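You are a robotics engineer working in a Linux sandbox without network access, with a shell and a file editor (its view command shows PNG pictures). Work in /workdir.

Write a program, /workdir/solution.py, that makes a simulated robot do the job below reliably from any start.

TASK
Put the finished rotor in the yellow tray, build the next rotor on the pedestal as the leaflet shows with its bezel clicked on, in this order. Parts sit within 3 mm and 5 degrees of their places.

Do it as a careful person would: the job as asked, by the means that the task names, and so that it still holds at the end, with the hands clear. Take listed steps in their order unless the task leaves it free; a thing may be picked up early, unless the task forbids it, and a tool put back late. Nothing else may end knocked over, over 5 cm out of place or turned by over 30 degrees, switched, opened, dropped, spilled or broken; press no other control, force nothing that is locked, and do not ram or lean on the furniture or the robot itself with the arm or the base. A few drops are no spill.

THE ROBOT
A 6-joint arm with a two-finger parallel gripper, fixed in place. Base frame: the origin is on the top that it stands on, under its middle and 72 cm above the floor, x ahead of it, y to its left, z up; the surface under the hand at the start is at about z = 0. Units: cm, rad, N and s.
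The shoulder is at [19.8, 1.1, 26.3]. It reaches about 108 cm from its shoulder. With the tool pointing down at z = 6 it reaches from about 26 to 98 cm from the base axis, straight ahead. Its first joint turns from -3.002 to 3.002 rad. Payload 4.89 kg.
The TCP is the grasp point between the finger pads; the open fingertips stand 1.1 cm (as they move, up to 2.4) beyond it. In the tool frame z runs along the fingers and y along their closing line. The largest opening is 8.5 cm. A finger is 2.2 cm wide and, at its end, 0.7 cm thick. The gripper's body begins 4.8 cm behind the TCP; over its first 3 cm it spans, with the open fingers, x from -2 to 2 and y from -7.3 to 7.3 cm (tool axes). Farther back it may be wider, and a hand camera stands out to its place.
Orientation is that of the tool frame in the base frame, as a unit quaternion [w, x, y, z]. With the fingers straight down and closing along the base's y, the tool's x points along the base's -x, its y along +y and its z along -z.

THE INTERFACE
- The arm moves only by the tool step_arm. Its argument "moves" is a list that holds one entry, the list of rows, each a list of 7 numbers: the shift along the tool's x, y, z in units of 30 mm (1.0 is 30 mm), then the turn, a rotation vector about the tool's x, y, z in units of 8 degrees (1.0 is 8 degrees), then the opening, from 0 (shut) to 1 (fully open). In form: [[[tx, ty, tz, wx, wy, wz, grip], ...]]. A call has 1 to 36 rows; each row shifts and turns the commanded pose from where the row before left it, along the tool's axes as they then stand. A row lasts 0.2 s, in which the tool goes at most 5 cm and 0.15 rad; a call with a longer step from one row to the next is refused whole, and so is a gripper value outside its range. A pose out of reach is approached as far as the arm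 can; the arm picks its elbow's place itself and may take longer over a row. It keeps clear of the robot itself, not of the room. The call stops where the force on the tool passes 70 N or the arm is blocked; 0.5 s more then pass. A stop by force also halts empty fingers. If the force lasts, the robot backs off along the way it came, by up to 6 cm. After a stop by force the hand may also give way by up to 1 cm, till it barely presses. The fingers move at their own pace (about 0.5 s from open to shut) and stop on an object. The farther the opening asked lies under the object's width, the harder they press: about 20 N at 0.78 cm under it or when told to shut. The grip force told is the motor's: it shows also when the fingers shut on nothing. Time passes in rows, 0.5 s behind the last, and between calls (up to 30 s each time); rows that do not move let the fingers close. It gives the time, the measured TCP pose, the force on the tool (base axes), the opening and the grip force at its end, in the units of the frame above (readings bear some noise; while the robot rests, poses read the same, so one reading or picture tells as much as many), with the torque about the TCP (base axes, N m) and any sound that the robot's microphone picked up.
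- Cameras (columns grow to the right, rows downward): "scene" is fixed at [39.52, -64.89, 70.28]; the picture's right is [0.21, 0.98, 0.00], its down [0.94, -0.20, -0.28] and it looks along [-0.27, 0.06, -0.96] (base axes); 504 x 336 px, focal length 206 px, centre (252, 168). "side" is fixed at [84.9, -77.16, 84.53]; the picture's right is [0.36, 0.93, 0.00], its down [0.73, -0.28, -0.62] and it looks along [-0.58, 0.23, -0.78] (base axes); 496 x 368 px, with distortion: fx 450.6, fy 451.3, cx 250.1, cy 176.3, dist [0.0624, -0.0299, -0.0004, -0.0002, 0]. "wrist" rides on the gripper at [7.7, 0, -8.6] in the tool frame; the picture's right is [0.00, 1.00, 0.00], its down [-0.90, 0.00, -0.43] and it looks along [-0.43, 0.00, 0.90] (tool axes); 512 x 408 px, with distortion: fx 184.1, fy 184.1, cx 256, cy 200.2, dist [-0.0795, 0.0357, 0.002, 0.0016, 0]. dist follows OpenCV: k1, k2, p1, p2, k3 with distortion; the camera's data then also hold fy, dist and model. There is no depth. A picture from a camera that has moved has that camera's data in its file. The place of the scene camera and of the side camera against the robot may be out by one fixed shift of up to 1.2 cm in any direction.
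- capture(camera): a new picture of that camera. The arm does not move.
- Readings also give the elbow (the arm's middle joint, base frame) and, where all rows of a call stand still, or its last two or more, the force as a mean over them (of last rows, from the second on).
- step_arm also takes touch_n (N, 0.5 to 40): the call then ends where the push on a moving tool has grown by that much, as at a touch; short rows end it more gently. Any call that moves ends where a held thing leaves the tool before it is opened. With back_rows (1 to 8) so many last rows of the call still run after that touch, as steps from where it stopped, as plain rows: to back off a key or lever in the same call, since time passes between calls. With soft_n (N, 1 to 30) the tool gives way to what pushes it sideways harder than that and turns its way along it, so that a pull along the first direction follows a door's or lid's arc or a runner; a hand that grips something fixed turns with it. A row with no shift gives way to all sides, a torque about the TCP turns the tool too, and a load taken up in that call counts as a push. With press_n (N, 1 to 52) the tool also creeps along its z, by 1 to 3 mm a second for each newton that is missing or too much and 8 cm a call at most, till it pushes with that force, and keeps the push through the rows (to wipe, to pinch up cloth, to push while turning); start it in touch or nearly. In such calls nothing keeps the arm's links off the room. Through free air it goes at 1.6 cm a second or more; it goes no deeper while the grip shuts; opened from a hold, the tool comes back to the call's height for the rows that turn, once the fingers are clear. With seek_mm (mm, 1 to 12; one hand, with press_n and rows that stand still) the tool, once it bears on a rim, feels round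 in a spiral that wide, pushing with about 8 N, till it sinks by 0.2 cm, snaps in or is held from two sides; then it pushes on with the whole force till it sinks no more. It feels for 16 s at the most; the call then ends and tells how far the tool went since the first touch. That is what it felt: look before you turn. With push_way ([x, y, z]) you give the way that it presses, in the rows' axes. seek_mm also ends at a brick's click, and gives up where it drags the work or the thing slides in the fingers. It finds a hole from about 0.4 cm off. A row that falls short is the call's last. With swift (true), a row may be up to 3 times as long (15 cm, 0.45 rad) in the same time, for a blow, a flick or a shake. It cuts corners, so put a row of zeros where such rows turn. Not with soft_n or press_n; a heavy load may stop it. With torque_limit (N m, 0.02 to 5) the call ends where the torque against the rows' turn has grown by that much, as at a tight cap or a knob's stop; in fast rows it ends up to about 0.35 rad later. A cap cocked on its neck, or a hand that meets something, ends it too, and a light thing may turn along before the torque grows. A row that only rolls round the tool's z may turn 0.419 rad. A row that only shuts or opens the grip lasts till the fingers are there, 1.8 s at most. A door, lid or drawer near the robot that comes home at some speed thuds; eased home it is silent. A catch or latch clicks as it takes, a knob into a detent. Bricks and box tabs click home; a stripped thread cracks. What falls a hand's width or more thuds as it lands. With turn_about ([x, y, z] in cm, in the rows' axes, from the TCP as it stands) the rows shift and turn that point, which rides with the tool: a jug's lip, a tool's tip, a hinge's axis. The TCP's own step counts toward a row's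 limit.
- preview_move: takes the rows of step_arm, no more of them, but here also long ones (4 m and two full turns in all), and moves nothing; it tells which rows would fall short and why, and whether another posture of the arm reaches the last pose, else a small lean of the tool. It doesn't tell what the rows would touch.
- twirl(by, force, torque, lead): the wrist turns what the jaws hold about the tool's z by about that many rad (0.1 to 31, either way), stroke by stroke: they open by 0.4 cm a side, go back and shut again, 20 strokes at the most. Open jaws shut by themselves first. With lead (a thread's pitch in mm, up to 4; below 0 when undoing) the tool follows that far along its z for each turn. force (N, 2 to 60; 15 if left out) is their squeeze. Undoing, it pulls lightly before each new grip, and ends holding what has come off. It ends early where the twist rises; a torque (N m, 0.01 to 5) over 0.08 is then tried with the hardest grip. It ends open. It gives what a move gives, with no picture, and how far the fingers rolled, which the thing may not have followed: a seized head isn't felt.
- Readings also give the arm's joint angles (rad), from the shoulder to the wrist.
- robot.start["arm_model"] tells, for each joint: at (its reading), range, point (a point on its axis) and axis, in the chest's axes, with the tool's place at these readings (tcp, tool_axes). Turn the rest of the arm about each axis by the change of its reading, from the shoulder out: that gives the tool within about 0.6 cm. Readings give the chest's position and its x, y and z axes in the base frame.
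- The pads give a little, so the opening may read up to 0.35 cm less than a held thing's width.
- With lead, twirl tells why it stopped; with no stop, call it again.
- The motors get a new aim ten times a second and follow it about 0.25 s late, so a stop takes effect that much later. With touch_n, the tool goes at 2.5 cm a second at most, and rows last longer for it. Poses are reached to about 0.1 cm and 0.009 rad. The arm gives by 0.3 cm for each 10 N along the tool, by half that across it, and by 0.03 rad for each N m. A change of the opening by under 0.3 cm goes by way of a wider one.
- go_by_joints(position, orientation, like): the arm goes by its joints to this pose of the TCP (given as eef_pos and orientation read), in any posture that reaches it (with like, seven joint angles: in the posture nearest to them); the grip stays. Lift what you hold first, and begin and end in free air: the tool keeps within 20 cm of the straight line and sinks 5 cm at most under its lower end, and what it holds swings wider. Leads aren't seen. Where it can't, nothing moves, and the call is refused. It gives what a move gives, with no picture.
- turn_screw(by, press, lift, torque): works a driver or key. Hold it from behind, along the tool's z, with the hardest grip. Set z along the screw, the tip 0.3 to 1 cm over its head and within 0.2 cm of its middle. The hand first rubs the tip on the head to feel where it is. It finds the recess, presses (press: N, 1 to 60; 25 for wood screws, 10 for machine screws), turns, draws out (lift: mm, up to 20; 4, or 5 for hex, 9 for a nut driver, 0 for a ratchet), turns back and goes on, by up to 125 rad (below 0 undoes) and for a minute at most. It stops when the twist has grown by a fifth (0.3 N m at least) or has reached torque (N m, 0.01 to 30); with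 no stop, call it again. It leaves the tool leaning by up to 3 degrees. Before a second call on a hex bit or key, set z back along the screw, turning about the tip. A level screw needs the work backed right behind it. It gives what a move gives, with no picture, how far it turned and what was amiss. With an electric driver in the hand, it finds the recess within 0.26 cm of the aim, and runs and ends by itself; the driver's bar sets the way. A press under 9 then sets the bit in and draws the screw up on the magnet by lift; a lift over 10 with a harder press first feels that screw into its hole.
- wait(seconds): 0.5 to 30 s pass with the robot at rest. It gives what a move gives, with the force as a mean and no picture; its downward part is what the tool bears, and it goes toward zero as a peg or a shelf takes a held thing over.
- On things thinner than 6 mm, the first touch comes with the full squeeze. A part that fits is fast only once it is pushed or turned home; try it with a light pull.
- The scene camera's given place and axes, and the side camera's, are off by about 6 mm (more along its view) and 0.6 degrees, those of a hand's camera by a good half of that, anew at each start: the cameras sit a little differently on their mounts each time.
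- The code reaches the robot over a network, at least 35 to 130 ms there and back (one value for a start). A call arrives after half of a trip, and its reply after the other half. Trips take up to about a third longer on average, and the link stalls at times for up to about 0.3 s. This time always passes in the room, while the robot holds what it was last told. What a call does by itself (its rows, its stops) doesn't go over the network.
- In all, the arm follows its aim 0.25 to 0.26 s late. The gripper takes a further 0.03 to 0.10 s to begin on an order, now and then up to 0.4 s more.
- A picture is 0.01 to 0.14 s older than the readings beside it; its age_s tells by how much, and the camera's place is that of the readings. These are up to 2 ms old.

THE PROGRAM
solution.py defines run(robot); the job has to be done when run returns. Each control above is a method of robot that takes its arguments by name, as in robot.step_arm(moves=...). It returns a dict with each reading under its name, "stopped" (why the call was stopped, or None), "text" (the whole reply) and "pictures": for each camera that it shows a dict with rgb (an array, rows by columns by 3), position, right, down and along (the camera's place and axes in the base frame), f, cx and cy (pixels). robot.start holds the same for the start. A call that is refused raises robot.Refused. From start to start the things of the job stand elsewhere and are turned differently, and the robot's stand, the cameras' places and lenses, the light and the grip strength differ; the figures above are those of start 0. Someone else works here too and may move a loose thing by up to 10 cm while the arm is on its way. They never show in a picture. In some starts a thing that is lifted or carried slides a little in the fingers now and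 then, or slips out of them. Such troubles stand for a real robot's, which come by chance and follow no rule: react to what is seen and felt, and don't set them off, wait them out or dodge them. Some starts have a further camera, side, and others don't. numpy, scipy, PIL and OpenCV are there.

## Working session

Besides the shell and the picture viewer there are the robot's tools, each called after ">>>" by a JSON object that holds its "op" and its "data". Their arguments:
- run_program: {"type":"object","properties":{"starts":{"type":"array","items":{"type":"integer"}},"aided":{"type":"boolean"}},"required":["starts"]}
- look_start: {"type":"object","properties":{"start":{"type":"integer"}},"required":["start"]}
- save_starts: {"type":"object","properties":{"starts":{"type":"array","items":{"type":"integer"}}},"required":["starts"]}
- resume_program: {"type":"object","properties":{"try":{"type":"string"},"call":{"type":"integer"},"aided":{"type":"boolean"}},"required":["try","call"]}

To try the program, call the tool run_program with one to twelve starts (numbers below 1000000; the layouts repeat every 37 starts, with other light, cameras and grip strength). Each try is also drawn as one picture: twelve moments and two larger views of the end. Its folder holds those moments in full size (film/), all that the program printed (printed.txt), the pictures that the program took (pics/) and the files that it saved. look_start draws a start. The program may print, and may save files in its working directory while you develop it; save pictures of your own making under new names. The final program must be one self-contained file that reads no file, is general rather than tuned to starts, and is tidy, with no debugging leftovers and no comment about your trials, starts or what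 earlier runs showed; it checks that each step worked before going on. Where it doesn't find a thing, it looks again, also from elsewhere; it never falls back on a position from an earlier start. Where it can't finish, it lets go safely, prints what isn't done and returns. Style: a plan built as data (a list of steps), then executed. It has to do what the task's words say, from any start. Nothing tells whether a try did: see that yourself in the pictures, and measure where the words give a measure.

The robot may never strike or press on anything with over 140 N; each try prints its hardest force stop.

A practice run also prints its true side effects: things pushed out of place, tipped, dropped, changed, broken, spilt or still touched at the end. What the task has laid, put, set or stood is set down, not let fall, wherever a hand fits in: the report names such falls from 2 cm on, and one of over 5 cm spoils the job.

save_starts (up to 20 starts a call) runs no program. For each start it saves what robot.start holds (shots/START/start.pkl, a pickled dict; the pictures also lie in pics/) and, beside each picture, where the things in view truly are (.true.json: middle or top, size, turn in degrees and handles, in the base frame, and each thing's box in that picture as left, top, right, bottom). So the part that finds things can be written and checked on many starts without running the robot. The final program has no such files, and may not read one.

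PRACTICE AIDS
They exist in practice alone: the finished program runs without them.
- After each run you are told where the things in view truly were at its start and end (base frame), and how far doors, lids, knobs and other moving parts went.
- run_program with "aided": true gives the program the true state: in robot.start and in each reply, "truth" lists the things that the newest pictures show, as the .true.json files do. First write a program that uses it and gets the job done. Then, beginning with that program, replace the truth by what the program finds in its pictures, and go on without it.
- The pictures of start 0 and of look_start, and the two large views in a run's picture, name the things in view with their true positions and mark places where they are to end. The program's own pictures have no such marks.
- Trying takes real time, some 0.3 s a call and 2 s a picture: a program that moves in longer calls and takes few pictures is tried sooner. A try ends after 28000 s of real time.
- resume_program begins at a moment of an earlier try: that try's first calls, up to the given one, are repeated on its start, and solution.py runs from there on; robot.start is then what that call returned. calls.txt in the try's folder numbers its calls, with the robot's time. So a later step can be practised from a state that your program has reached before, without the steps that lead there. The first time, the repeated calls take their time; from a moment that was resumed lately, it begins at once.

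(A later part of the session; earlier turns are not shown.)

```bash
cd /workdir; ls; ls src; wc -l src/*; cat src/a_geometry.py src/b_shapes.py
```

```text
base.py
cal0.py
dv.py
ex1.py
ex10.py
ex11.py
ex2.py
ex3.py
ex4.py
ex5.py
ex6.py
ex7.py
ex8.py
ex9.py
kin.py
lm.py
meas.py
mont.py
pics
runs
shots
solution.py
src
start0
t1.py
t10.py
t11.py
t12.py
t13.py
t14.py
t15.py
t2.py
t3.py
t4.py
t5.py
t6.py
t7.py
t8.py
t9.py
tab.py
tmp
tri.py
a_geometry.py
b_shapes.py
c_vision.py
collect.py
d_arm.py
dev.py
e_cell.py
f_find.py
g_job.py
  240 src/a_geometry.py
   42 src/b_shapes.py
  271 src/c_vision.py
   30 src/collect.py
  175 src/d_arm.py
   23 src/dev.py
   99 src/e_cell.py
  138 src/f_find.py
   26 src/g_job.py
 1044 total
"""Put the finished rotor in the yellow tray and build the next one on the pedestal.

Every thing is described by a few solids. The same solids give the edges that are sought in
the wrist camera's pictures, tell what hides what, and are the obstacles for grasps and
paths. Lengths are in cm, angles in rad unless said otherwise; a pose is a 4 x 4 matrix.
"""
from collections import namedtuple
from itertools import product

import cv2
import numpy as np
from scipy.spatial.transform import Rotation


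class Trouble(Exception):
    """An attempt did not work."""


# ------------------------------------------------------------------------------ geometry

DEG = np.pi / 180
UP = np.array([0.0, 0.0, 1.0])
norm = np.linalg.norm


def pose(position=(0, 0, 0), axes=np.eye(3)):
    T = np.eye(4)
    T[:3, :3], T[:3, 3] = axes, position
    return T


def shift(x=0.0, y=0.0, z=0.0):
    return pose((x, y, z))


def turn(x=0.0, y=0.0, z=0.0):
    return pose(axes=cv2.Rodrigues(np.array([x, y, z], float))[0])


def inverse(T):
    return pose(-T[:3, 3] @ T[:3, :3], T[:3, :3].T)


def apply(T, points):
    return np.asarray(points, float) @ T[:3, :3].T + T[:3, 3]


def turn_between(A, B):
    """The rotation vector that takes pose A to pose B, in A's axes."""
    return Rotation.from_matrix(A[:3, :3].T @ B[:3, :3]).as_rotvec()


def yaw_of(T):
    return np.arctan2(T[1, 0], T[0, 0])


def tilt_of(T):
    return np.arccos(np.clip(T[2, 2], -1, 1))


def wrap(angle, period=2 * np.pi):
    return (angle + period / 2) % period - period / 2


def polar(radius, angle):
    return np.array([radius * np.cos(angle), radius * np.sin(angle), 0 * angle]).T


def grid(xs, ys, zs=(0.0,)):
    return np.stack(np.meshgrid(xs, ys, zs, indexing="ij"), -1).reshape(-1, 3).astype(float)


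def span(half, step):
    return np.arange(-round(half / step), round(half / step) + 1) * step


def signed_distance(beyond):
    """The distance to a solid, from how far a point lies beyond its faces along each axis."""
    return norm(np.maximum(beyond, 0), axis=1) + np.minimum(beyond.max(axis=1), 0)


SKIN = 0.04  # a sight line may graze a solid this deep


class Tube:
    """A cylinder along z, hollow if it has a bore. Only its top's edges show if `top_only`."""
    plain = False

    def __init__(self, radius, low, high, bore=0.0, at=(0, 0, 0), top_only=False):
        self.radius, self.low, self.high, self.bore = radius, low, high, bore
        self.at, self.top_only = np.array(at, float), top_only

    def placed(self, T):
        return Tube(self.radius, self.low, self.high, self.bore, apply(T, self.at), self.top_only)

    def corners(self):
        ring = self.at + polar(self.radius, np.arange(24) * 15 * DEG)
        return np.vstack([ring + self.low * UP, ring + self.high * UP])

    def distance(self, points):
        p = points - self.at
        r = np.hypot(p[:, 0], p[:, 1])
        radial = np.maximum(r - self.radius, self.bore - r if self.bore else -np.inf)
        return signed_distance(np.c_[radial, np.maximum(self.low - p[:, 2], p[:, 2] - self.high)])

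    def hides(self, points, eye):
        p, d = points - self.at, eye - points + 1e-9
        ends = (np.array([[self.low + SKIN], [self.high - SKIN]]) - p[:, 2]) / d[:, 2]
        first, last = np.clip(np.sort(ends, axis=0), 0, 1)
        p, d = p[:, :2], d[:, :2]
        nearest = np.clip(-(p * d).sum(1) / (d * d).sum(1), first, last)
        r = norm(p + np.stack([first, last, nearest])[..., None] * d, axis=2)
        return (first < last) & (r[2] < self.radius - SKIN) & (r.max(0) > self.bore + SKIN)

    def edges(self, eye, spacing):
        """Points on the rims and on the two outlines of the wall, each with its tangent."""
        found = []
        for r, z in product((self.radius, self.bore), (self.high, self.low)):
            if r and (z == self.high or not self.top_only):
                a = np.linspace(0, 2 * np.pi, max(10, int(6.3 * r / spacing)), endpoint=False)
                found.append(np.c_[polar(r, a) + z * UP, polar(1, a + np.pi / 2)])
        x, y, _ = eye - self.at
        count = int((self.high - self.low) / spacing)
        if np.hypot(x, y) > 1.2 * self.radius and count and not self.top_only:
            zs = np.linspace(self.low, self.high, count + 2)[1:-1, None]
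            for side in (-1, 1):
                a = np.arctan2(y, x) + side * np.arccos(self.radius / np.hypot(x, y))
                found.append(np.c_[polar(self.radius, a) + zs * UP, np.tile(UP, (count, 1))])
        return np.vstack(found) + np.r_[self.at, 0, 0, 0]


class Box:
    """A block; its faces show no detail if it is `plain`."""

    def __init__(self, low, high, frame=np.eye(4), plain=False):
        self.low, self.high, self.frame = np.minimum(low, high), np.maximum(low, high), frame
        self.inward, self.plain = inverse(frame), plain

    def placed(self, T):
        return Box(self.low, self.high, T @ self.frame, self.plain)

    def corners(self):
        return apply(self.frame, grid(*np.c_[self.low, self.high]))

    def distance(self, points):
        p = apply(self.inward, points)
        return signed_distance(np.maximum(self.low - p, p - self.high))

    def hides(self, points, eye):
        p = apply(self.inward, points)
        ends = (np.array([[self.low + SKIN], [self.high - SKIN]]) - p) / (
            apply(self.inward, eye) - p + 1e-9)
        return np.maximum(ends.min(0).max(1), 0) < np.minimum(ends.max(0).min(1), 1)

    def edges(self, eye, spacing):
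        found = []
        for axis in range(3):
            count = int((self.high[axis] - self.low[axis]) / spacing)
            ranges = list(np.c_[self.low, self.high])
            ranges[axis] = np.linspace(*ranges[axis], count + 2)[1:-1]
            points = apply(self.frame, grid(*ranges))
            found.append(np.c_[points, np.tile(self.frame[:3, axis], (len(points), 1))])
        return np.vstack(found)


class Shape:
    """Solids that make up a thing. `filler` takes up room but shows no edges worth seeking."""

    def __init__(self, solids, filler=(), period=0.0):
        self.shown, self.filler = list(solids), list(filler)
        self.solids = self.shown + self.filler
        self.period = period  # it looks the same after this turn about z; 0 if it is round
        self.corners = np.vstack([solid.corners() for solid in self.solids])
        self.centre = (self.corners.min(0) + self.corners.max(0)) / 2
        self.size = norm(self.corners - self.centre, axis=1).max()

    def turned(self):
        """What of it looks the same at any turn about z."""
        kept = [solid for solid in self.shown if isinstance(solid, Tube) and not solid.at[:2].any()]
        return Shape(kept, self.filler)

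    def distance(self, points):
        return np.min([solid.distance(points) for solid in self.solids], axis=0)

    def hides(self, points, eye):
        return np.any([solid.hides(points, eye) for solid in self.solids], axis=0)

    def edges(self, eye, spacing):
        found = np.vstack([solid.edges(eye, spacing) for solid in self.shown])
        return found[~self.hides(found[:, :3], eye)]

    def tipped(self, step):
        """Ways in which it may lie on z = 0 with its middle over the origin, `step` apart."""
        found = []
        for tilt in np.arange(step, np.pi + 0.01, step):
            T = turn(y=tilt) @ shift(*-self.centre)
            T = shift(z=-apply(T, self.corners)[:, 2].min()) @ T
            count = max(1, round(2 * np.pi * np.sin(tilt) / step))
            found += [turn(z=2 * np.pi * k / count) @ T for k in range(count)]
        return found


class Thing:
    def __init__(self, shape, T):
        self.shape, self.T = shape, T

    @property
    def middle(self):
        return apply(self.T, self.shape.centre)

    def distance(self, points, within=8.0):
        """Each point's distance from the thing, cut off at `within`."""
        found = np.full(len(points), within)
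        near = norm(points - self.middle, axis=1) < self.shape.size + within
        if near.any():
            local = apply(inverse(self.T), points[near])
            found[near] = np.minimum(self.shape.distance(local), within)
        return found

    def near_line(self, a, b, margin):
        """Whether the thing may come within this margin of the line from a to b."""
        way, middle = b - a, self.middle
        nearest = a + way * np.clip((middle - a) @ way / (way @ way), 0, 1)
        return norm(nearest - middle) < self.shape.size + margin

    def hides(self, points, eye):
        inward = inverse(self.T)
        return self.shape.hides(apply(inward, points), apply(inward, eye))


def around(solid, count, first=0.0):
    return [solid.placed(turn(z=first + 2 * np.pi * k / count)) for k in range(count)]


def assembly(*members, period=0.0):
    """One shape from (shape, pose) pairs."""
    return Shape([solid.placed(T) for shape, T in members for solid in shape.shown],
                 [solid.placed(T) for shape, T in members for solid in shape.filler], period)


# -------------------------------------------------------------------------------- things
# The bench frame has its origin under the pedestal's middle, x toward the leaflet and z up.

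THIRD = 120 * DEG
STUD_CIRCLE = 2.87

SLEEVE = Shape([Tube(5.0, 0, 4.2, bore=4.7)])
CARRIER = Shape(
    [Tube(5.0, 3.55, 4.05, 4.2), Tube(4.65, 0.3, 0.42), Tube(1.53, 0.4, 4.82, 1.0, top_only=True)]
    + around(Tube(0.8, 0.4, 2.98, 0.45, (STUD_CIRCLE, 0, 0), top_only=True), 3),
    [Tube(4.65, 0.35, 3.7, bore=4.13), Tube(4.4, 0, 0.3)], THIRD)
STUD = Shape([Tube(0.4, 0.08, 1.6), Tube(0.68, 1.62, 2.95)], [Tube(0.3, 0, 3.0)])
HUB = Shape([Tube(0.9, 0.15, 2.0), Tube(1.67, 2.0, 3.88), Tube(0.45, 4.0, 4.3, top_only=True)],
            [Tube(0.75, 0, 2.0), Tube(1.4, 2.0, 4.0)])
BEZEL = Shape([Tube(5.35, 0, 0.86, bore=5.1), Tube(5.23, 0.8, 1.0, bore=4.59)]
              + around(Box((4.85, -0.77, 0.9), (5.15, 0.77, 2.63)), 3), period=THIRD)

SLEEVE_SEAT = shift(z=5.6)
CARRIER_SEAT = shift(z=6.3)
STUD_SEATS = [turn(z=k * THIRD) @ shift(STUD_CIRCLE, 0, 7.6) for k in range(3)]
HUB_SEAT = shift(z=9.1)
BEZEL_SEAT = turn(z=-90 * DEG) @ shift(z=9.65)

ROTOR = assembly((SLEEVE, SLEEVE_SEAT), (CARRIER, CARRIER_SEAT), (HUB, HUB_SEAT),
                 (BEZEL, BEZEL_SEAT), *[(STUD, seat) for seat in STUD_SEATS], period=THIRD)
PEDESTAL = Shape(
    [Box((-6, -6, 0), (6, 6, 1.25), plain=True), Tube(5.2, 4.8, 5.6), Tube(4.68, 5.6, 6.3)]
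    + around(Tube(0.5, 1.2, 1.36, 0.25, (5.115, 5.115, 0), top_only=True), 4)
    + around(Tube(0.5, 6.2, 6.32, 0.25, (2.51, 2.51, 0), top_only=True), 4),
    [Tube(3.4, 1.2, 4.8)], 90 * DEG)
TRAY = Shape(around(Box((7.55, -7.6, 0), (7.95, 7.6, 2)), 4),
             [Box((-6.9, -6.9, 0), (6.9, 6.9, 0.4), plain=True)]
             + around(Tube(1.0, 0, 0.5, at=(6.7, 6.7, 0)), 4), 90 * DEG)
RACK = Shape(
    [Box((-2, -8.9, 0), (2, 8.9, 2.5), plain=True), Box((-2, -10.4, 0), (2, 10.4, 0.3), plain=True)]
    + [Tube(radius, 2, 2.5, at=(0, y, 0), top_only=True)
       for radius, y in ((1.05, -6.85), (0.5, -2.25), (0.5, 2.3), (0.5, 6.9))],
    around(Tube(0.7, 0, 0.4, at=(0, 9.6, 0)), 2), 2 * np.pi)
LEAN = turn(y=27 * DEG)
LEAFLET = Shape([Box((0, -21, 0), (0.3, 21, 29.7), LEAN)], period=2 * np.pi)
```

```bash
cd /workdir; cat src/c_vision.py
```

```text
# -------------------------------------------------------------------------------- vision

CAMERA = pose((7.7, 0, -8.6), np.array([[0, 1, 0], [-0.9031, 0, -0.4294], [-0.4294, 0, 0.9031]]).T)
# A slack tells how far each of a pose's six numbers (shifts, then turns) is expected to be off.
MOUNT_SLACK = np.array([0.5, 0.5, 0.5, 0.01, 0.01, 0.01])
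LEVEL = np.array([1, 1, 0, 0, 0, 0.1])
LOOSE = np.array([1, 1, 1, 0.2, 0.2, 0.1])
NOWHERE = np.zeros((1, 3))


def nudged(T, x):
    """Pose T after a small shift x[:3] and turn x[3:] in its own axes."""
    return T @ shift(*x[:3]) @ turn(*x[3:])


def sample(image, pixels):
    """The image at these (column, row) places; zero outside it."""
    flat = pixels.reshape(-1, pixels.shape[-2], 2).astype(np.float32)
    values = cv2.remap(image, flat, None, cv2.INTER_LINEAR)
    return values.reshape(pixels.shape[:-1] + image.shape[2:])


class View:
    """An undistorted picture with its camera.

    `mount` holds the camera's error of place; all wrist views share one such array.
    `hand` is what of the gripper and its load is in the way.
    """

    def __init__(self, picture, mount=np.zeros(6), hand=()):
        u, _, vt = np.linalg.svd(np.array([picture[k] for k in ("right", "down", "along")]).T)
        self.given, self.mount, self.hand = pose(picture["position"], u @ vt), mount, list(hand)
        self.focal = np.array([picture["f"], picture.get("fy", picture["f"])])
        self.centre = np.array([picture["cx"], picture["cy"]])
        K = np.vstack([np.c_[np.diag(self.focal), self.centre], UP])
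        rgb = np.ascontiguousarray(picture["rgb"])
        maps = cv2.initUndistortRectifyMap(K, np.array(picture.get("dist", [0] * 5), float), None,
                                           K, rgb.shape[1::-1], cv2.CV_32FC1)
        self.rgb = cv2.remap(rgb, *maps, cv2.INTER_CUBIC, borderMode=cv2.BORDER_REPLICATE)
        light = cv2.GaussianBlur(np.log(self.rgb.astype(np.float32) + 25), (0, 0), 0.6)
        gx, gy = cv2.Scharr(light, -1, 1, 0) / 32, cv2.Scharr(light, -1, 0, 1) / 32
        self.slopes = np.dstack([(a * b).mean(2) for a, b in ((gx, gx), (gx, gy), (gy, gy))])
        xx, xy, yy = np.moveaxis(self.slopes, 2, 0)
        energy = xx + yy + 1e-9
        self.grain = 4 * np.median(energy) + 0.015 ** 2
        crest = np.maximum(np.sqrt(energy) - cv2.GaussianBlur(np.sqrt(energy), (0, 0), 2.2), 0)
        crest /= crest + 0.5 * np.sqrt(self.grain)
        self.crests = np.dstack([crest * (xx - yy) / energy, crest * 2 * xy / energy,
                                 np.ones_like(crest), crest])

    @property
    def T(self):
        return nudged(self.given, self.mount)

    def pixels(self, local):
        return local[..., :2] / np.maximum(local[..., 2:], 0.5) * self.focal + self.centre

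    def project(self, points):
        return self.pixels(apply(inverse(self.T), points))

    def ground(self, pixels, height):
        """Where the sight lines through these pixels come down to this height."""
        rays = np.c_[(pixels - self.centre) / self.focal, np.ones(len(pixels))] @ self.T[:3, :3].T
        return self.T[:3, 3] + rays * (height - self.T[2, 3]) / np.minimum(rays[:, 2:], -0.05)

    def outline(self, shape, T, gap, others=()):
        """The thing's edge points that show, about `gap` pixels apart, with their normals."""
        eye = self.T[:3, 3]
        spacing = gap * norm(apply(T, shape.centre) - eye) / self.focal[0]
        edges = shape.edges(apply(inverse(T), eye), spacing)
        for other in others:
            if other.near_line(apply(T, shape.centre), eye, shape.size):
                edges = edges[~other.hides(apply(T, edges[:, :3]), eye)]
        ends = self.project(apply(T, [edges[:, :3], edges[:, :3] + 0.01 * edges[:, 3:]]))
        along = ends[1] - ends[0]
        return edges[:, :3], along[:, ::-1] * (1, -1) / (norm(along, axis=1, keepdims=True) + 1e-9)

    def free(self, claimed):
        """Per pixel, whether it shows neither the hand nor a detail of the claimed things."""
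        free = np.ones(self.rgb.shape[:2], np.uint8)
        for thing in [*self.hand, *claimed]:
            for solid in thing.shape.solids:
                points = apply(thing.T, solid.edges(None, 0.2)[:, :3] if solid.plain
                               else solid.corners())
                pixels = self.project(points).round().astype(np.int32)
                if solid.plain:
                    for pixel in pixels[~thing.hides(points, self.T[:3, 3])]:
                        cv2.circle(free, tuple(pixel), 1, 0, -1)
                else:
                    cv2.fillConvexPoly(free, cv2.convexHull(pixels), 0)
        return cv2.erode(free, np.ones((5, 5), np.uint8)).astype(np.float32)

    def directions(self, blur=0.0, claimed=()):
        """Per pixel the edge's doubled direction, whether the pixel is free, and its edginess."""
        field = self.crests * self.free(claimed)[..., None]
        return cv2.GaussianBlur(field, (0, 0), blur) if blur else field


def agreement(field, pixels, normals):
    """How well edges at these pixels run along the picture's, and how many could be seen."""
    values = sample(field, pixels)
    x, y = normals.T
    return (values[..., 0] * (x * x - y * y) + values[..., 1] * 2 * x * y).mean(-1), \
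        values[..., 2].mean(-1)


def scan(shape, views, attitudes, places, blur=0.0, claimed=(), others=(), tile=6.0):
    """The score, 0 to 1, of the shape at each attitude (rows) shifted to each place (columns)."""
    tiles = np.unique((places - places.min(0)) // tile, axis=0, return_inverse=True)[1].ravel()
    agreed, seen = np.zeros((2, len(attitudes), len(places)))
    for view in views:
        field, inward = view.directions(blur, claimed), inverse(view.T)
        for members in (np.flatnonzero(tiles == k) for k in range(tiles.max() + 1)):
            middle = places[members].mean(0)
            offsets = ((places[members] - middle) @ inward[:3, :3].T)[:, None].astype(np.float32)
            for row, attitude in enumerate(attitudes):
                T = shift(*middle) @ attitude
                local = apply(inward @ T, shape.centre)
                if norm(local[:2]) > 1.8 * local[2] + shape.size:
                    continue
                points, normals = view.outline(shape, T, 1.5 + 0.5 * shape.size, others)
                if len(points):
                    pixels = view.pixels(apply(inward @ T, points).astype(np.float32) + offsets)
                    weight = min(1.0, 30 / norm(local)) ** 2
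                    score, share = agreement(field, pixels, normals)
                    agreed[row, members] += weight * score
                    seen[row, members] += weight * share
    return agreed / (seen + 0.6)


def oddness(views, places, claimed):
    """How much there is at each place that is neither bare bench, a straight line nor claimed."""
    odd, seen = np.zeros((2, len(places)))
    for view in views:
        field = view.directions(4.0, claimed)
        share, curved = field[..., 2], field[..., 3] - norm(field[..., :2], axis=2)
        field = np.dstack([curved - np.median(curved[share > 0.9]) * share, share])
        values = sample(field, view.project(places)[None])[0]
        values *= np.minimum(1, 30 / norm(places - view.T[:3, 3], axis=1))[:, None] ** 2
        odd, seen = odd + values[:, 0], seen + values[:, 1]
    return odd / (seen + 0.6)


def peaks(values, places, count, apart):
    """The places with the highest values, best first."""
    values, found = values.copy(), []
    for _ in range(count):
        found.append(places[values.argmax()])
        values[norm(places - found[-1], axis=1) < apart] = -np.inf
    return found


def best_pose(shape, views, attitudes, places, **options):
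    scores = scan(shape, views, attitudes, places, **options)
    row, column = np.unravel_index(scores.argmax(), scores.shape)
    return shift(*places[column]) @ attitudes[row]


def score(shape, views, T, others=()):
    return scan(shape, views, [T], NOWHERE, others=others)[0, 0]


def match_edges(view, shape, T, reach, others):
    """Edge points of the shape, their normals, the picture's edge near each, and its weight."""
    points, normals = view.outline(shape, T, 2.0, [*view.hand, *others])
    if not len(points):
        return points, normals, normals, np.zeros(0)
    pixels = view.project(apply(T, points))
    steps = span(2 * reach + 0.5, 0.25)
    xx, xy, yy = np.moveaxis(
        sample(view.slopes, pixels[:, None] + steps[:, None] * normals[:, None]), 2, 0)
    x, y = normals.T[..., None]
    across = np.maximum(xx * x * x + 2 * xy * x * y + yy * y * y, 0)
    sure = np.maximum(2 * across - xx - yy, 0) / (xx + yy + view.grain)
    peak = (across >= np.roll(across, 1, 1)) & (across > np.roll(across, -1, 1))
    peak[:, [0, -1]] = False
    merit = peak * sure * np.exp(-0.5 * (steps / reach) ** 2)
    rows, best = np.arange(len(points)), merit.argmax(1)
    near = np.clip(best[:, None] + np.arange(-4, 5), 0, len(steps) - 1)
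    mass = np.maximum(across[rows[:, None], near] - 0.6 * across[rows, best, None], 0) + 1e-12
    offset = (mass * steps[near]).sum(1) / mass.sum(1)
    return points, normals, pixels + offset[:, None] * normals, merit[rows, best]


def solve(misfit, count):
    """Numbers of about unit size that make the misfit, in pixels, small; outliers count little."""
    x = np.zeros(count)
    for _ in range(2):
        errors = misfit(x)
        slopes = np.array([misfit(x + 1e-3 * unit) - errors for unit in np.eye(count)]) / 1e-3
        weights = np.ones(len(errors))
        for scale in (3, 1.5, 0.8, 0.5, 0.5, 0.5, 0.5, 0.5):
            weighted = slopes * weights
            step = np.linalg.solve(weighted @ slopes.T + np.eye(count), -weighted @ errors - x)
            weights = 1 / np.hypot(1, (errors + step @ slopes) / scale)
        x = x + step
    return x


def adjust(views, matches, T, slack, pivot=pose(), mount_slack=None):
    """The pose that best explains the matched edges; also trims the camera's mount if asked.

    The slack holds for the frame `pivot`, given in the thing's own.
    """
    mount = views[0].mount

    def moved(x):
        return nudged(T @ pivot, x[:6] * slack) @ inverse(pivot)

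    def misfit(x):
        camera, errors = mount if mount_slack is None else mount + x[6:] * mount_slack, []
        for view, (points, normals, pixels, weights) in zip(views, matches):
            seen = view.pixels(apply(inverse(nudged(view.given, camera)) @ moved(x), points))
            errors.append(((seen - pixels) * normals).sum(1) * np.sqrt(weights))
        return np.concatenate(errors)

    x = solve(misfit, 6 if mount_slack is None else 12)
    if mount_slack is not None:
        mount += x[6:] * mount_slack
    return moved(x)


def fit(shape, views, T, slack, others=(), reaches=(2.0, 1.3, 0.9, 0.7), **options):
    """Refine a pose that is right to within a few pixels."""
    for reach in reaches:
        matches = [match_edges(view, shape, T, reach, others) for view in views]
        T = adjust(views, matches, T, slack, **options)
    return T


def trim_mount(shape, views, T, slack):
    """Find the camera's error of place from views of one thing, however far each is off."""
    shifts = grid(span(14, 1), span(14, 1))[:, None, :2]
    matches = []
    for view in views:
        points, normals = view.outline(shape, T, 3.0, view.hand)
        pixels = view.project(apply(T, points)) + shifts
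        best = agreement(view.directions(0.7), pixels, normals)[0].argmax()
        matches.append((points, normals, pixels[best], np.ones(len(points))))
    return adjust(views, matches, T, slack, mount_slack=MOUNT_SLACK)




def spun(shape, views, T, slack, others):
    """Settle the turn about the axis of a thing whose round body has been found."""
    if shape.period:
        spins = [T @ turn(z=angle) for angle in np.arange(0, shape.period, 4 * DEG)]
        T = best_pose(shape, views, spins, NOWHERE, blur=0.7, others=others)
    return fit(shape, views, T, slack, others, reaches=(1.3, 0.9, 0.7))


def recognise(shape, views, near, radius, others):
    """The best score and pose of the shape within this radius of a place, standing or tipped."""
    body, step, found = shape.turned(), 0.2 + 0.04 * shape.size, []

    def consider(attitudes, heights, count, slack, bonus):
        places = near * (1, 1, 0) + grid(span(radius, step), span(radius, step), heights)
        scores = scan(body, views, attitudes, places, 1.0, others=others, tile=2 * radius + 3)
        finer = grid(span(0.4, 0.1), span(0.4, 0.1), span(0.3 * slack[2], 0.15))
        for row in np.argsort(-scores.max(1))[:count]:
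            T = best_pose(body, views, [attitudes[row]], places[scores[row].argmax()] + finer,
                          blur=0.5, others=others)
            T = spun(shape, views, fit(body, views, T, slack, others), slack, others)
            inside = min(other.distance(apply(T, shape.corners)).min() for other in others)
            found.append((score(shape, views, T, others) + bonus + min(0, inside + 0.3), T))

    consider([pose()], [0], 1, LEVEL, 0.03)
    if found[0][0] < 0.33:
        consider([pose()] + shape.tipped(20 * DEG), (0, 0.4, 0.8, 1.25, 2.5), 6, LOOSE, 0)
    return max(found, key=lambda option: option[0])
```

```bash
cd /workdir; cat src/d_arm.py src/e_cell.py
```

```text
# --------------------------------------------------------------------------------- robot

SHOULDER = np.array([6.0, 0.0, 26.3])
UPPER_ARM, FOREARM, SIDE, WRIST, HAND = 42.5, 39.2, 13.4, 10.0, 24.2
# Within these joint angles the arm has its elbow up and stays off its own post.
LOWEST = np.array([-1.86, -1.0, 0.22, -0.4, 0.5, -3.0])
HIGHEST = np.array([2.7, 1.9, 2.65, 3.9, 2.64, 3.0])
FULL_OPENING = 8.52
DOWN = pose(axes=np.diag([-1.0, 1.0, -1.0]))
ROBOT_BASE = Thing(Shape([Box((-17, -22, 0), (17, 15, 11)), Tube(11, 0, 36, at=(6, 0, 0))]), pose())


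def joints_for(T):
    """The joint angles that bring the tool to this pose, or None."""
    x, y, z = T[:3, :3].T
    centre = T[:3, 3] - HAND * z - SHOULDER
    if norm(centre[:2]) < SIDE + 12:
        return None
    q1 = np.arctan2(centre[1], centre[0]) - np.arcsin(SIDE / norm(centre[:2]))
    ahead, left = polar(1, q1), polar(1, q1 + np.pi / 2)
    link = np.cross(z, left)
    link /= norm(link) + 1e-9
    out, up = (centre - WRIST * link) @ ahead, (centre - WRIST * link)[2]
    bend = (out ** 2 + up ** 2 - UPPER_ARM ** 2 - FOREARM ** 2) / (2 * UPPER_ARM * FOREARM)
    q3 = np.arccos(np.clip(bend, -1, 1))
    q2 = np.arctan2(out, up) - np.arctan2(FOREARM * np.sin(q3), UPPER_ARM + FOREARM * bend)
    q = np.array([q1, q2, q3, q2 + q3 - np.arctan2(-link[2], link @ ahead),
                  np.arccos(np.clip(z @ left, -1, 1)), np.arctan2(y @ link, -x @ link)])
    return q if np.all((LOWEST < q) & (q < HIGHEST)) else None


def posture(q):
    """The tool's pose at these joint angles, and points along the arm from the elbow on."""
    ahead, left = polar(1, q[0]), polar(1, q[0] + np.pi / 2)
    upper, fore, link = (np.sin(a) * ahead + np.cos(a) * UP
                         for a in (q[1], q[1] + q[2], q[1] + q[2] - q[3] + np.pi / 2))
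    z = np.cos(q[4]) * left + np.sin(q[4]) * np.cross(left, link)
    x = -np.cos(q[5]) * link - np.sin(q[5]) * np.cross(z, link)
    chain = np.cumsum([SHOULDER + UPPER_ARM * upper, FOREARM * fore, SIDE * left, WRIST * link], 0)
    points = np.vstack([np.linspace(a, b, n) for a, b, n in zip(chain, chain[1:], (8, 3, 3))])
    return pose(chain[-1] + HAND * z, np.array([x, np.cross(z, x), z]).T), points


def fingertip(opening):
    """How far the fingertips stand beyond the TCP."""
    return np.interp(opening, [0, 0.8, 2.1, 3.8, 6.0, 8.5], [2.37, 2.41, 2.41, 2.27, 1.87, 1.08])


def hand_balls(opening):
    """Balls (x, y, z, radius) in the tool frame that cover the hand."""
    inside, tip = opening / 2, fingertip(opening)
    finger = [(np.linspace(-1.1, 1.1, 5), inside + np.array([0, 0.35, 0.7]), [tip], 0),
              ([-1.1, 0, 1.1], [inside, inside + 0.7], tip - np.array([0.7, 1.5, 2.5, 3.6]), 0),
              ([-0.75, 0, 0.75], [inside + 1.35], tip - np.array([0.65, 1.5, 2.5, 3.6]), 0),
              ([-0.6, 0.6], [inside + 0.9, inside + 2.4], [tip - 5.0], 0.9),
              ([0], [inside / 2 + 4.5], [tip / 2 - 6.2], 1.2), ([0], [6.2], [-7.0, -8.8], 1.2),
              ([0], [0, 2.2], [-7.0], 2.1), ([0], [0.5], [-11, -14, -17, -20], 4.0),
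              ([8.2], [0], [-10.5], 2.3), ([-4.3], [0], [-10.5], 2.4)]
    half = np.vstack([np.c_[grid(xs, ys, zs), np.full(len(xs) * len(ys) * len(zs), radius)]
                      for xs, ys, zs, radius in finger])
    return np.vstack([half, half * (1, -1, 1, 1)])


def hand_shape(opening):
    """What of the gripper stands in the wrist camera's view."""
    inside, tip = opening / 2, fingertip(opening)
    return Shape([Box((-1.2, side * (inside - 0.08), -6), (1.2, side * (inside + 1.45), tip + 0.1))
                  for side in (-1, 1)] + [Box((-9, -30, -9), (1.9, 30, tip - 4.0))])


def gaps(balls, tools, things, within=8.0):
    """For each tool pose, the least distance from the balls to the things."""
    points = np.vstack([apply(T, balls[:, :3]) for T in tools])
    found = np.min([thing.distance(points, within) for thing in things], axis=0)
    return (found.reshape(len(tools), -1) - balls[:, 3]).min(1)


class Arm:
    """Moves the tool and takes the wrist camera's pictures."""

    ROW_SHIFT, ROW_TURN = 3.0, 8 * DEG

    def __init__(self, robot):
        self.robot = robot
        self.mount = np.zeros(6)
        self.load = None  # the held thing, posed in the tool frame
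        self.heard = ""
        self.note(robot.start)
        self.grip = min(1.0, self.opening / FULL_OPENING)

    def note(self, reply):
        w, *xyz = reply["orientation"]
        self.T = pose(reply["eef_pos"], Rotation.from_quat([*xyz, w]).as_matrix())
        self.q = np.delete(reply["joint angles"], 2)
        self.opening, self.reply = reply["opening"], reply
        self.heard += str(reply.get("heard", ""))

    def rows(self, poses, step, twist):
        """Rows for straight moves through these poses."""
        rows, now = [], self.T
        for goal in poses:
            way, spin = goal[:3, 3] - now[:3, 3], turn_between(now, goal)
            count = int(max(norm(way) / step, norm(spin) / twist)) + 1
            for k in range(count):
                axes = (now @ turn(*spin * k / count))[:3, :3]
                rows.append([*way @ axes / count / self.ROW_SHIFT, *spin / count / self.ROW_TURN,
                             self.grip])
            now = goal
        return np.array(rows).tolist()

    def send(self, rows, **options):
        """Run the rows; tell whether they all ran."""
        for first in range(0, len(rows), 36):
            self.note(self.robot.step_arm(moves=[rows[first:first + 36]], **options))
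            if self.reply["stopped"] or "out of reach" in self.reply["text"]:
                return False
        return True

    def rest(self, count):
        return [[0.0] * 6 + [float(self.grip)]] * count

    def line(self, *poses, step=2.0, twist=0.12, **options):
        return self.send(self.rows(poses, step, twist), **options)

    def follow(self, path):
        """Go through these joint angles and come to rest."""
        return self.send(self.rows([posture(q)[0] for q in path], 4.5, 0.145) + self.rest(1))

    def settle(self, goal, within=0.05):
        """Come to a pose nearby as exactly as the arm can."""
        for share in (1.0, 0.7, 0.6, 0.6, 0.5, 0.5):
            error = np.r_[apply(inverse(self.T), goal[:3, 3]), turn_between(self.T, goal)]
            if norm((goal - self.T)[:3, 3] * (1, 1, 0.4)) + 3 * norm(error[3:]) < within + 0.015:
                break
            self.line(nudged(self.T, share * error))

    def set_opening(self, opening):
        self.grip = float(np.clip(opening / FULL_OPENING, 0, 1))
        self.send(self.rest(1))

    def capture(self):
        picture = self.robot.capture(camera="wrist")["pictures"]["wrist"]
        return View(picture, self.mount, [Thing(hand_shape(self.opening), self.T)])


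def joint_path(*corners):
    """Closely spaced joint angles along the straight lines between these."""
    path = []
    for a, b in zip(corners, corners[1:]):
        A, B = posture(a)[0], posture(b)[0]
        count = int(max(np.abs(b - a).max() / 0.11, norm((B - A)[:3, 3]) / 3.2)) + 1
        path += list(np.linspace(a, b, count + 1)[1:])
    return path


def raised(T, height):
    """Joint angles with the tool lifted to this height, drawn in as far as reach demands."""
    inward = (SHOULDER - T[:3, 3]) * (1, 1, 0)
    for pull in range(0, 30, 2):
        q = joints_for(shift(*inward / norm(inward) * pull + UP * max(0, height - T[2, 3])) @ T)
        if q is not None:
            return q
    return None


def viewpoint(target, distance, heading, slope):
    """The tool pose from which the target shows just clear of the fingers, this far away.

    The line of sight runs toward `heading` and down by `slope`.
    """
    sight = CAMERA @ turn(x=12 * DEG)
    T = turn(z=heading) @ turn(y=slope - np.arcsin(sight[2, 2])) @ DOWN
    return shift(*target - apply(T @ sight, distance * UP)) @ T


# ------------------------------------------------------------------------- the work cell

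TABLE = Thing(Shape([Box((-200, -200, -50), (200, 200, 0))]), pose())
OVER_PARTS = Thing(TABLE.shape, shift(z=4.8))
OVER_LEAFLET = Thing(TABLE.shape, shift(z=26.5))
# In the leaflet's frame: its slope, on along the next station's leaflet, and the wall behind.
BACKDROP = Shape([Box((0, -90, 0), (12, 21, 29.7), LEAN), Box((18, -150, 0), (60, 150, 150))])
NEXT_STATION = Shape([Box((-12, -90, 0), (25, -38, 11))])
# From a start with the elbow under the hand, these joint angles lead to the usual posture.
UNFOLDING = [(2.5, -1.45, 1.51, 0.06, 1.57, -1.57), (2.5, -1.2, 1.0, 1.37, 1.57, -1.57),
             (2.5, -1.2, 1.0, 1.37, 2.4, -1.57), (2.5, -0.75, 1.0, 1.82, 2.4, -1.57),
             (2.5, -0.2, 1.0, 2.37, 2.4, -1.57), (2.5, 0.0, 1.0, 2.57, 2.4, -1.57),
             (1.8, 0.0, 1.3, 2.0, 1.57, -1.57), (1.0, 0.0, 1.3, 1.3, 1.57, -1.0)]


class Cell:
    """What is known of the bench, and safe travel over it."""

    def __init__(self, robot):
        self.robot, self.arm = robot, Arm(robot)
        self.room = [ROBOT_BASE, OVER_LEAFLET]
        self.things = {}

    def others(self, name=None):
        return [thing for key, thing in self.things.items() if key != name]

    def clearance(self, path, opening=None, things=None):
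        """The gap that the arm and the hand keep, per posture; by default that of free travel."""
        balls, load = hand_balls(self.arm.opening if opening is None else opening), self.arm.load
        if things is None:
            things = [OVER_PARTS, *self.others()]
            if load:
                balls = np.vstack([balls, np.pad(apply(load.T, load.shape.corners), ((0, 0), (0, 1)))])
        things = self.room + things
        tools, links = zip(*map(posture, path))
        arm = np.min([thing.distance(np.vstack(links), 12.0) for thing in things], axis=0) - 5.5
        return np.minimum(gaps(balls, tools, things), arm.reshape(len(path), -1).min(1))

    def route(self, goal):
        """A joint path to the goal that keeps its distance from everything, or None."""
        start = self.arm.q
        ends = [posture(q)[0] for q in (start, goal)]
        end_gaps = self.clearance([start, goal])
        for height in (0, 12, 17, 22, 27, 34, 42):
            vias = [raised(T, height) if T[2, 3] < height - 1 else q
                    for T, q in zip(ends, (start, goal))]
            if any(via is None for via in vias):
                continue
            path = joint_path(start, *vias, goal)
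            points = np.array([posture(q)[0][:3, 3] for q in path])
            need = np.min([gap - 0.5 + 0.2 * norm(points - T[:3, 3], axis=1)
                           for gap, T in zip(end_gaps, ends)], axis=0)
            if np.all(self.clearance(path) >= np.minimum(need, 2.5)):
                return path
        return None

    def travel(self, goal):
        """Go to this tool pose; tell whether the tool got there."""
        q = joints_for(goal)
        path = None if q is None else self.route(q)
        return path is not None and self.arm.follow(path)

    def look(self, target, distance, heading, slope):
        """A view of the target from about there, as far as the arm and the room allow."""
        screens = [thing for thing in self.others() if thing.distance(target[None])[0] > 0.7]
        changes = product((0, 3, 6, 10, 16), span(180, 20), (0, -10, 10, -20, 20, -30, -40))
        for farther, aside, steeper in sorted(
                changes, key=lambda c: c[0] / 4 + abs(c[1]) / 35 + abs(c[2]) / 14):
            T = viewpoint(target, distance + farther, heading + aside * DEG, slope + steeper * DEG)
            q = joints_for(T)
            if (q is not None and self.clearance([q])[0] > 2.0
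                    and not any(thing.hides(target[None], (T @ CAMERA)[:3, 3]) for thing in screens)
                    and self.travel(T)):
                return self.arm.capture()
        raise Trouble("there is no place to look from")

    def look_around(self, target, distance, sides):
        """Views from several (heading, slope), in degrees; heading 0 is away from the robot."""
        outward = np.arctan2(*(target - SHOULDER)[1::-1])
        headings = [outward + heading * DEG for heading, _ in sides]
        turns = [abs(wrap(heading + np.pi - yaw_of(self.arm.T))) for heading in headings]
        order = list(zip(headings, sides))[::1 if turns[0] < turns[-1] else -1]
        return [self.look(target, distance, heading, slope * DEG) for heading, (_, slope) in order]

    def rise(self):
        """Bring the arm to its usual posture, with the hand above everything on the bench."""
        arm = self.arm
        if arm.q[1] < LOWEST[1]:
            arm.follow(joint_path(arm.q, *np.array(UNFOLDING[:4])))
            T = posture(UNFOLDING[4])[0]
            arm.note(self.robot.go_by_joints(
                position=T[:3, 3].tolist(),
                orientation=np.roll(Rotation.from_matrix(T[:3, :3]).as_quat(), 1).tolist(),
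                like=np.insert(UNFOLDING[4], 2, 0.0).tolist()))
            arm.follow(joint_path(arm.q, *np.array(UNFOLDING[5:])))
        elif arm.T[2, 3] < 34:
            arm.line(shift(z=34 - arm.T[2, 3]) @ arm.T)
```

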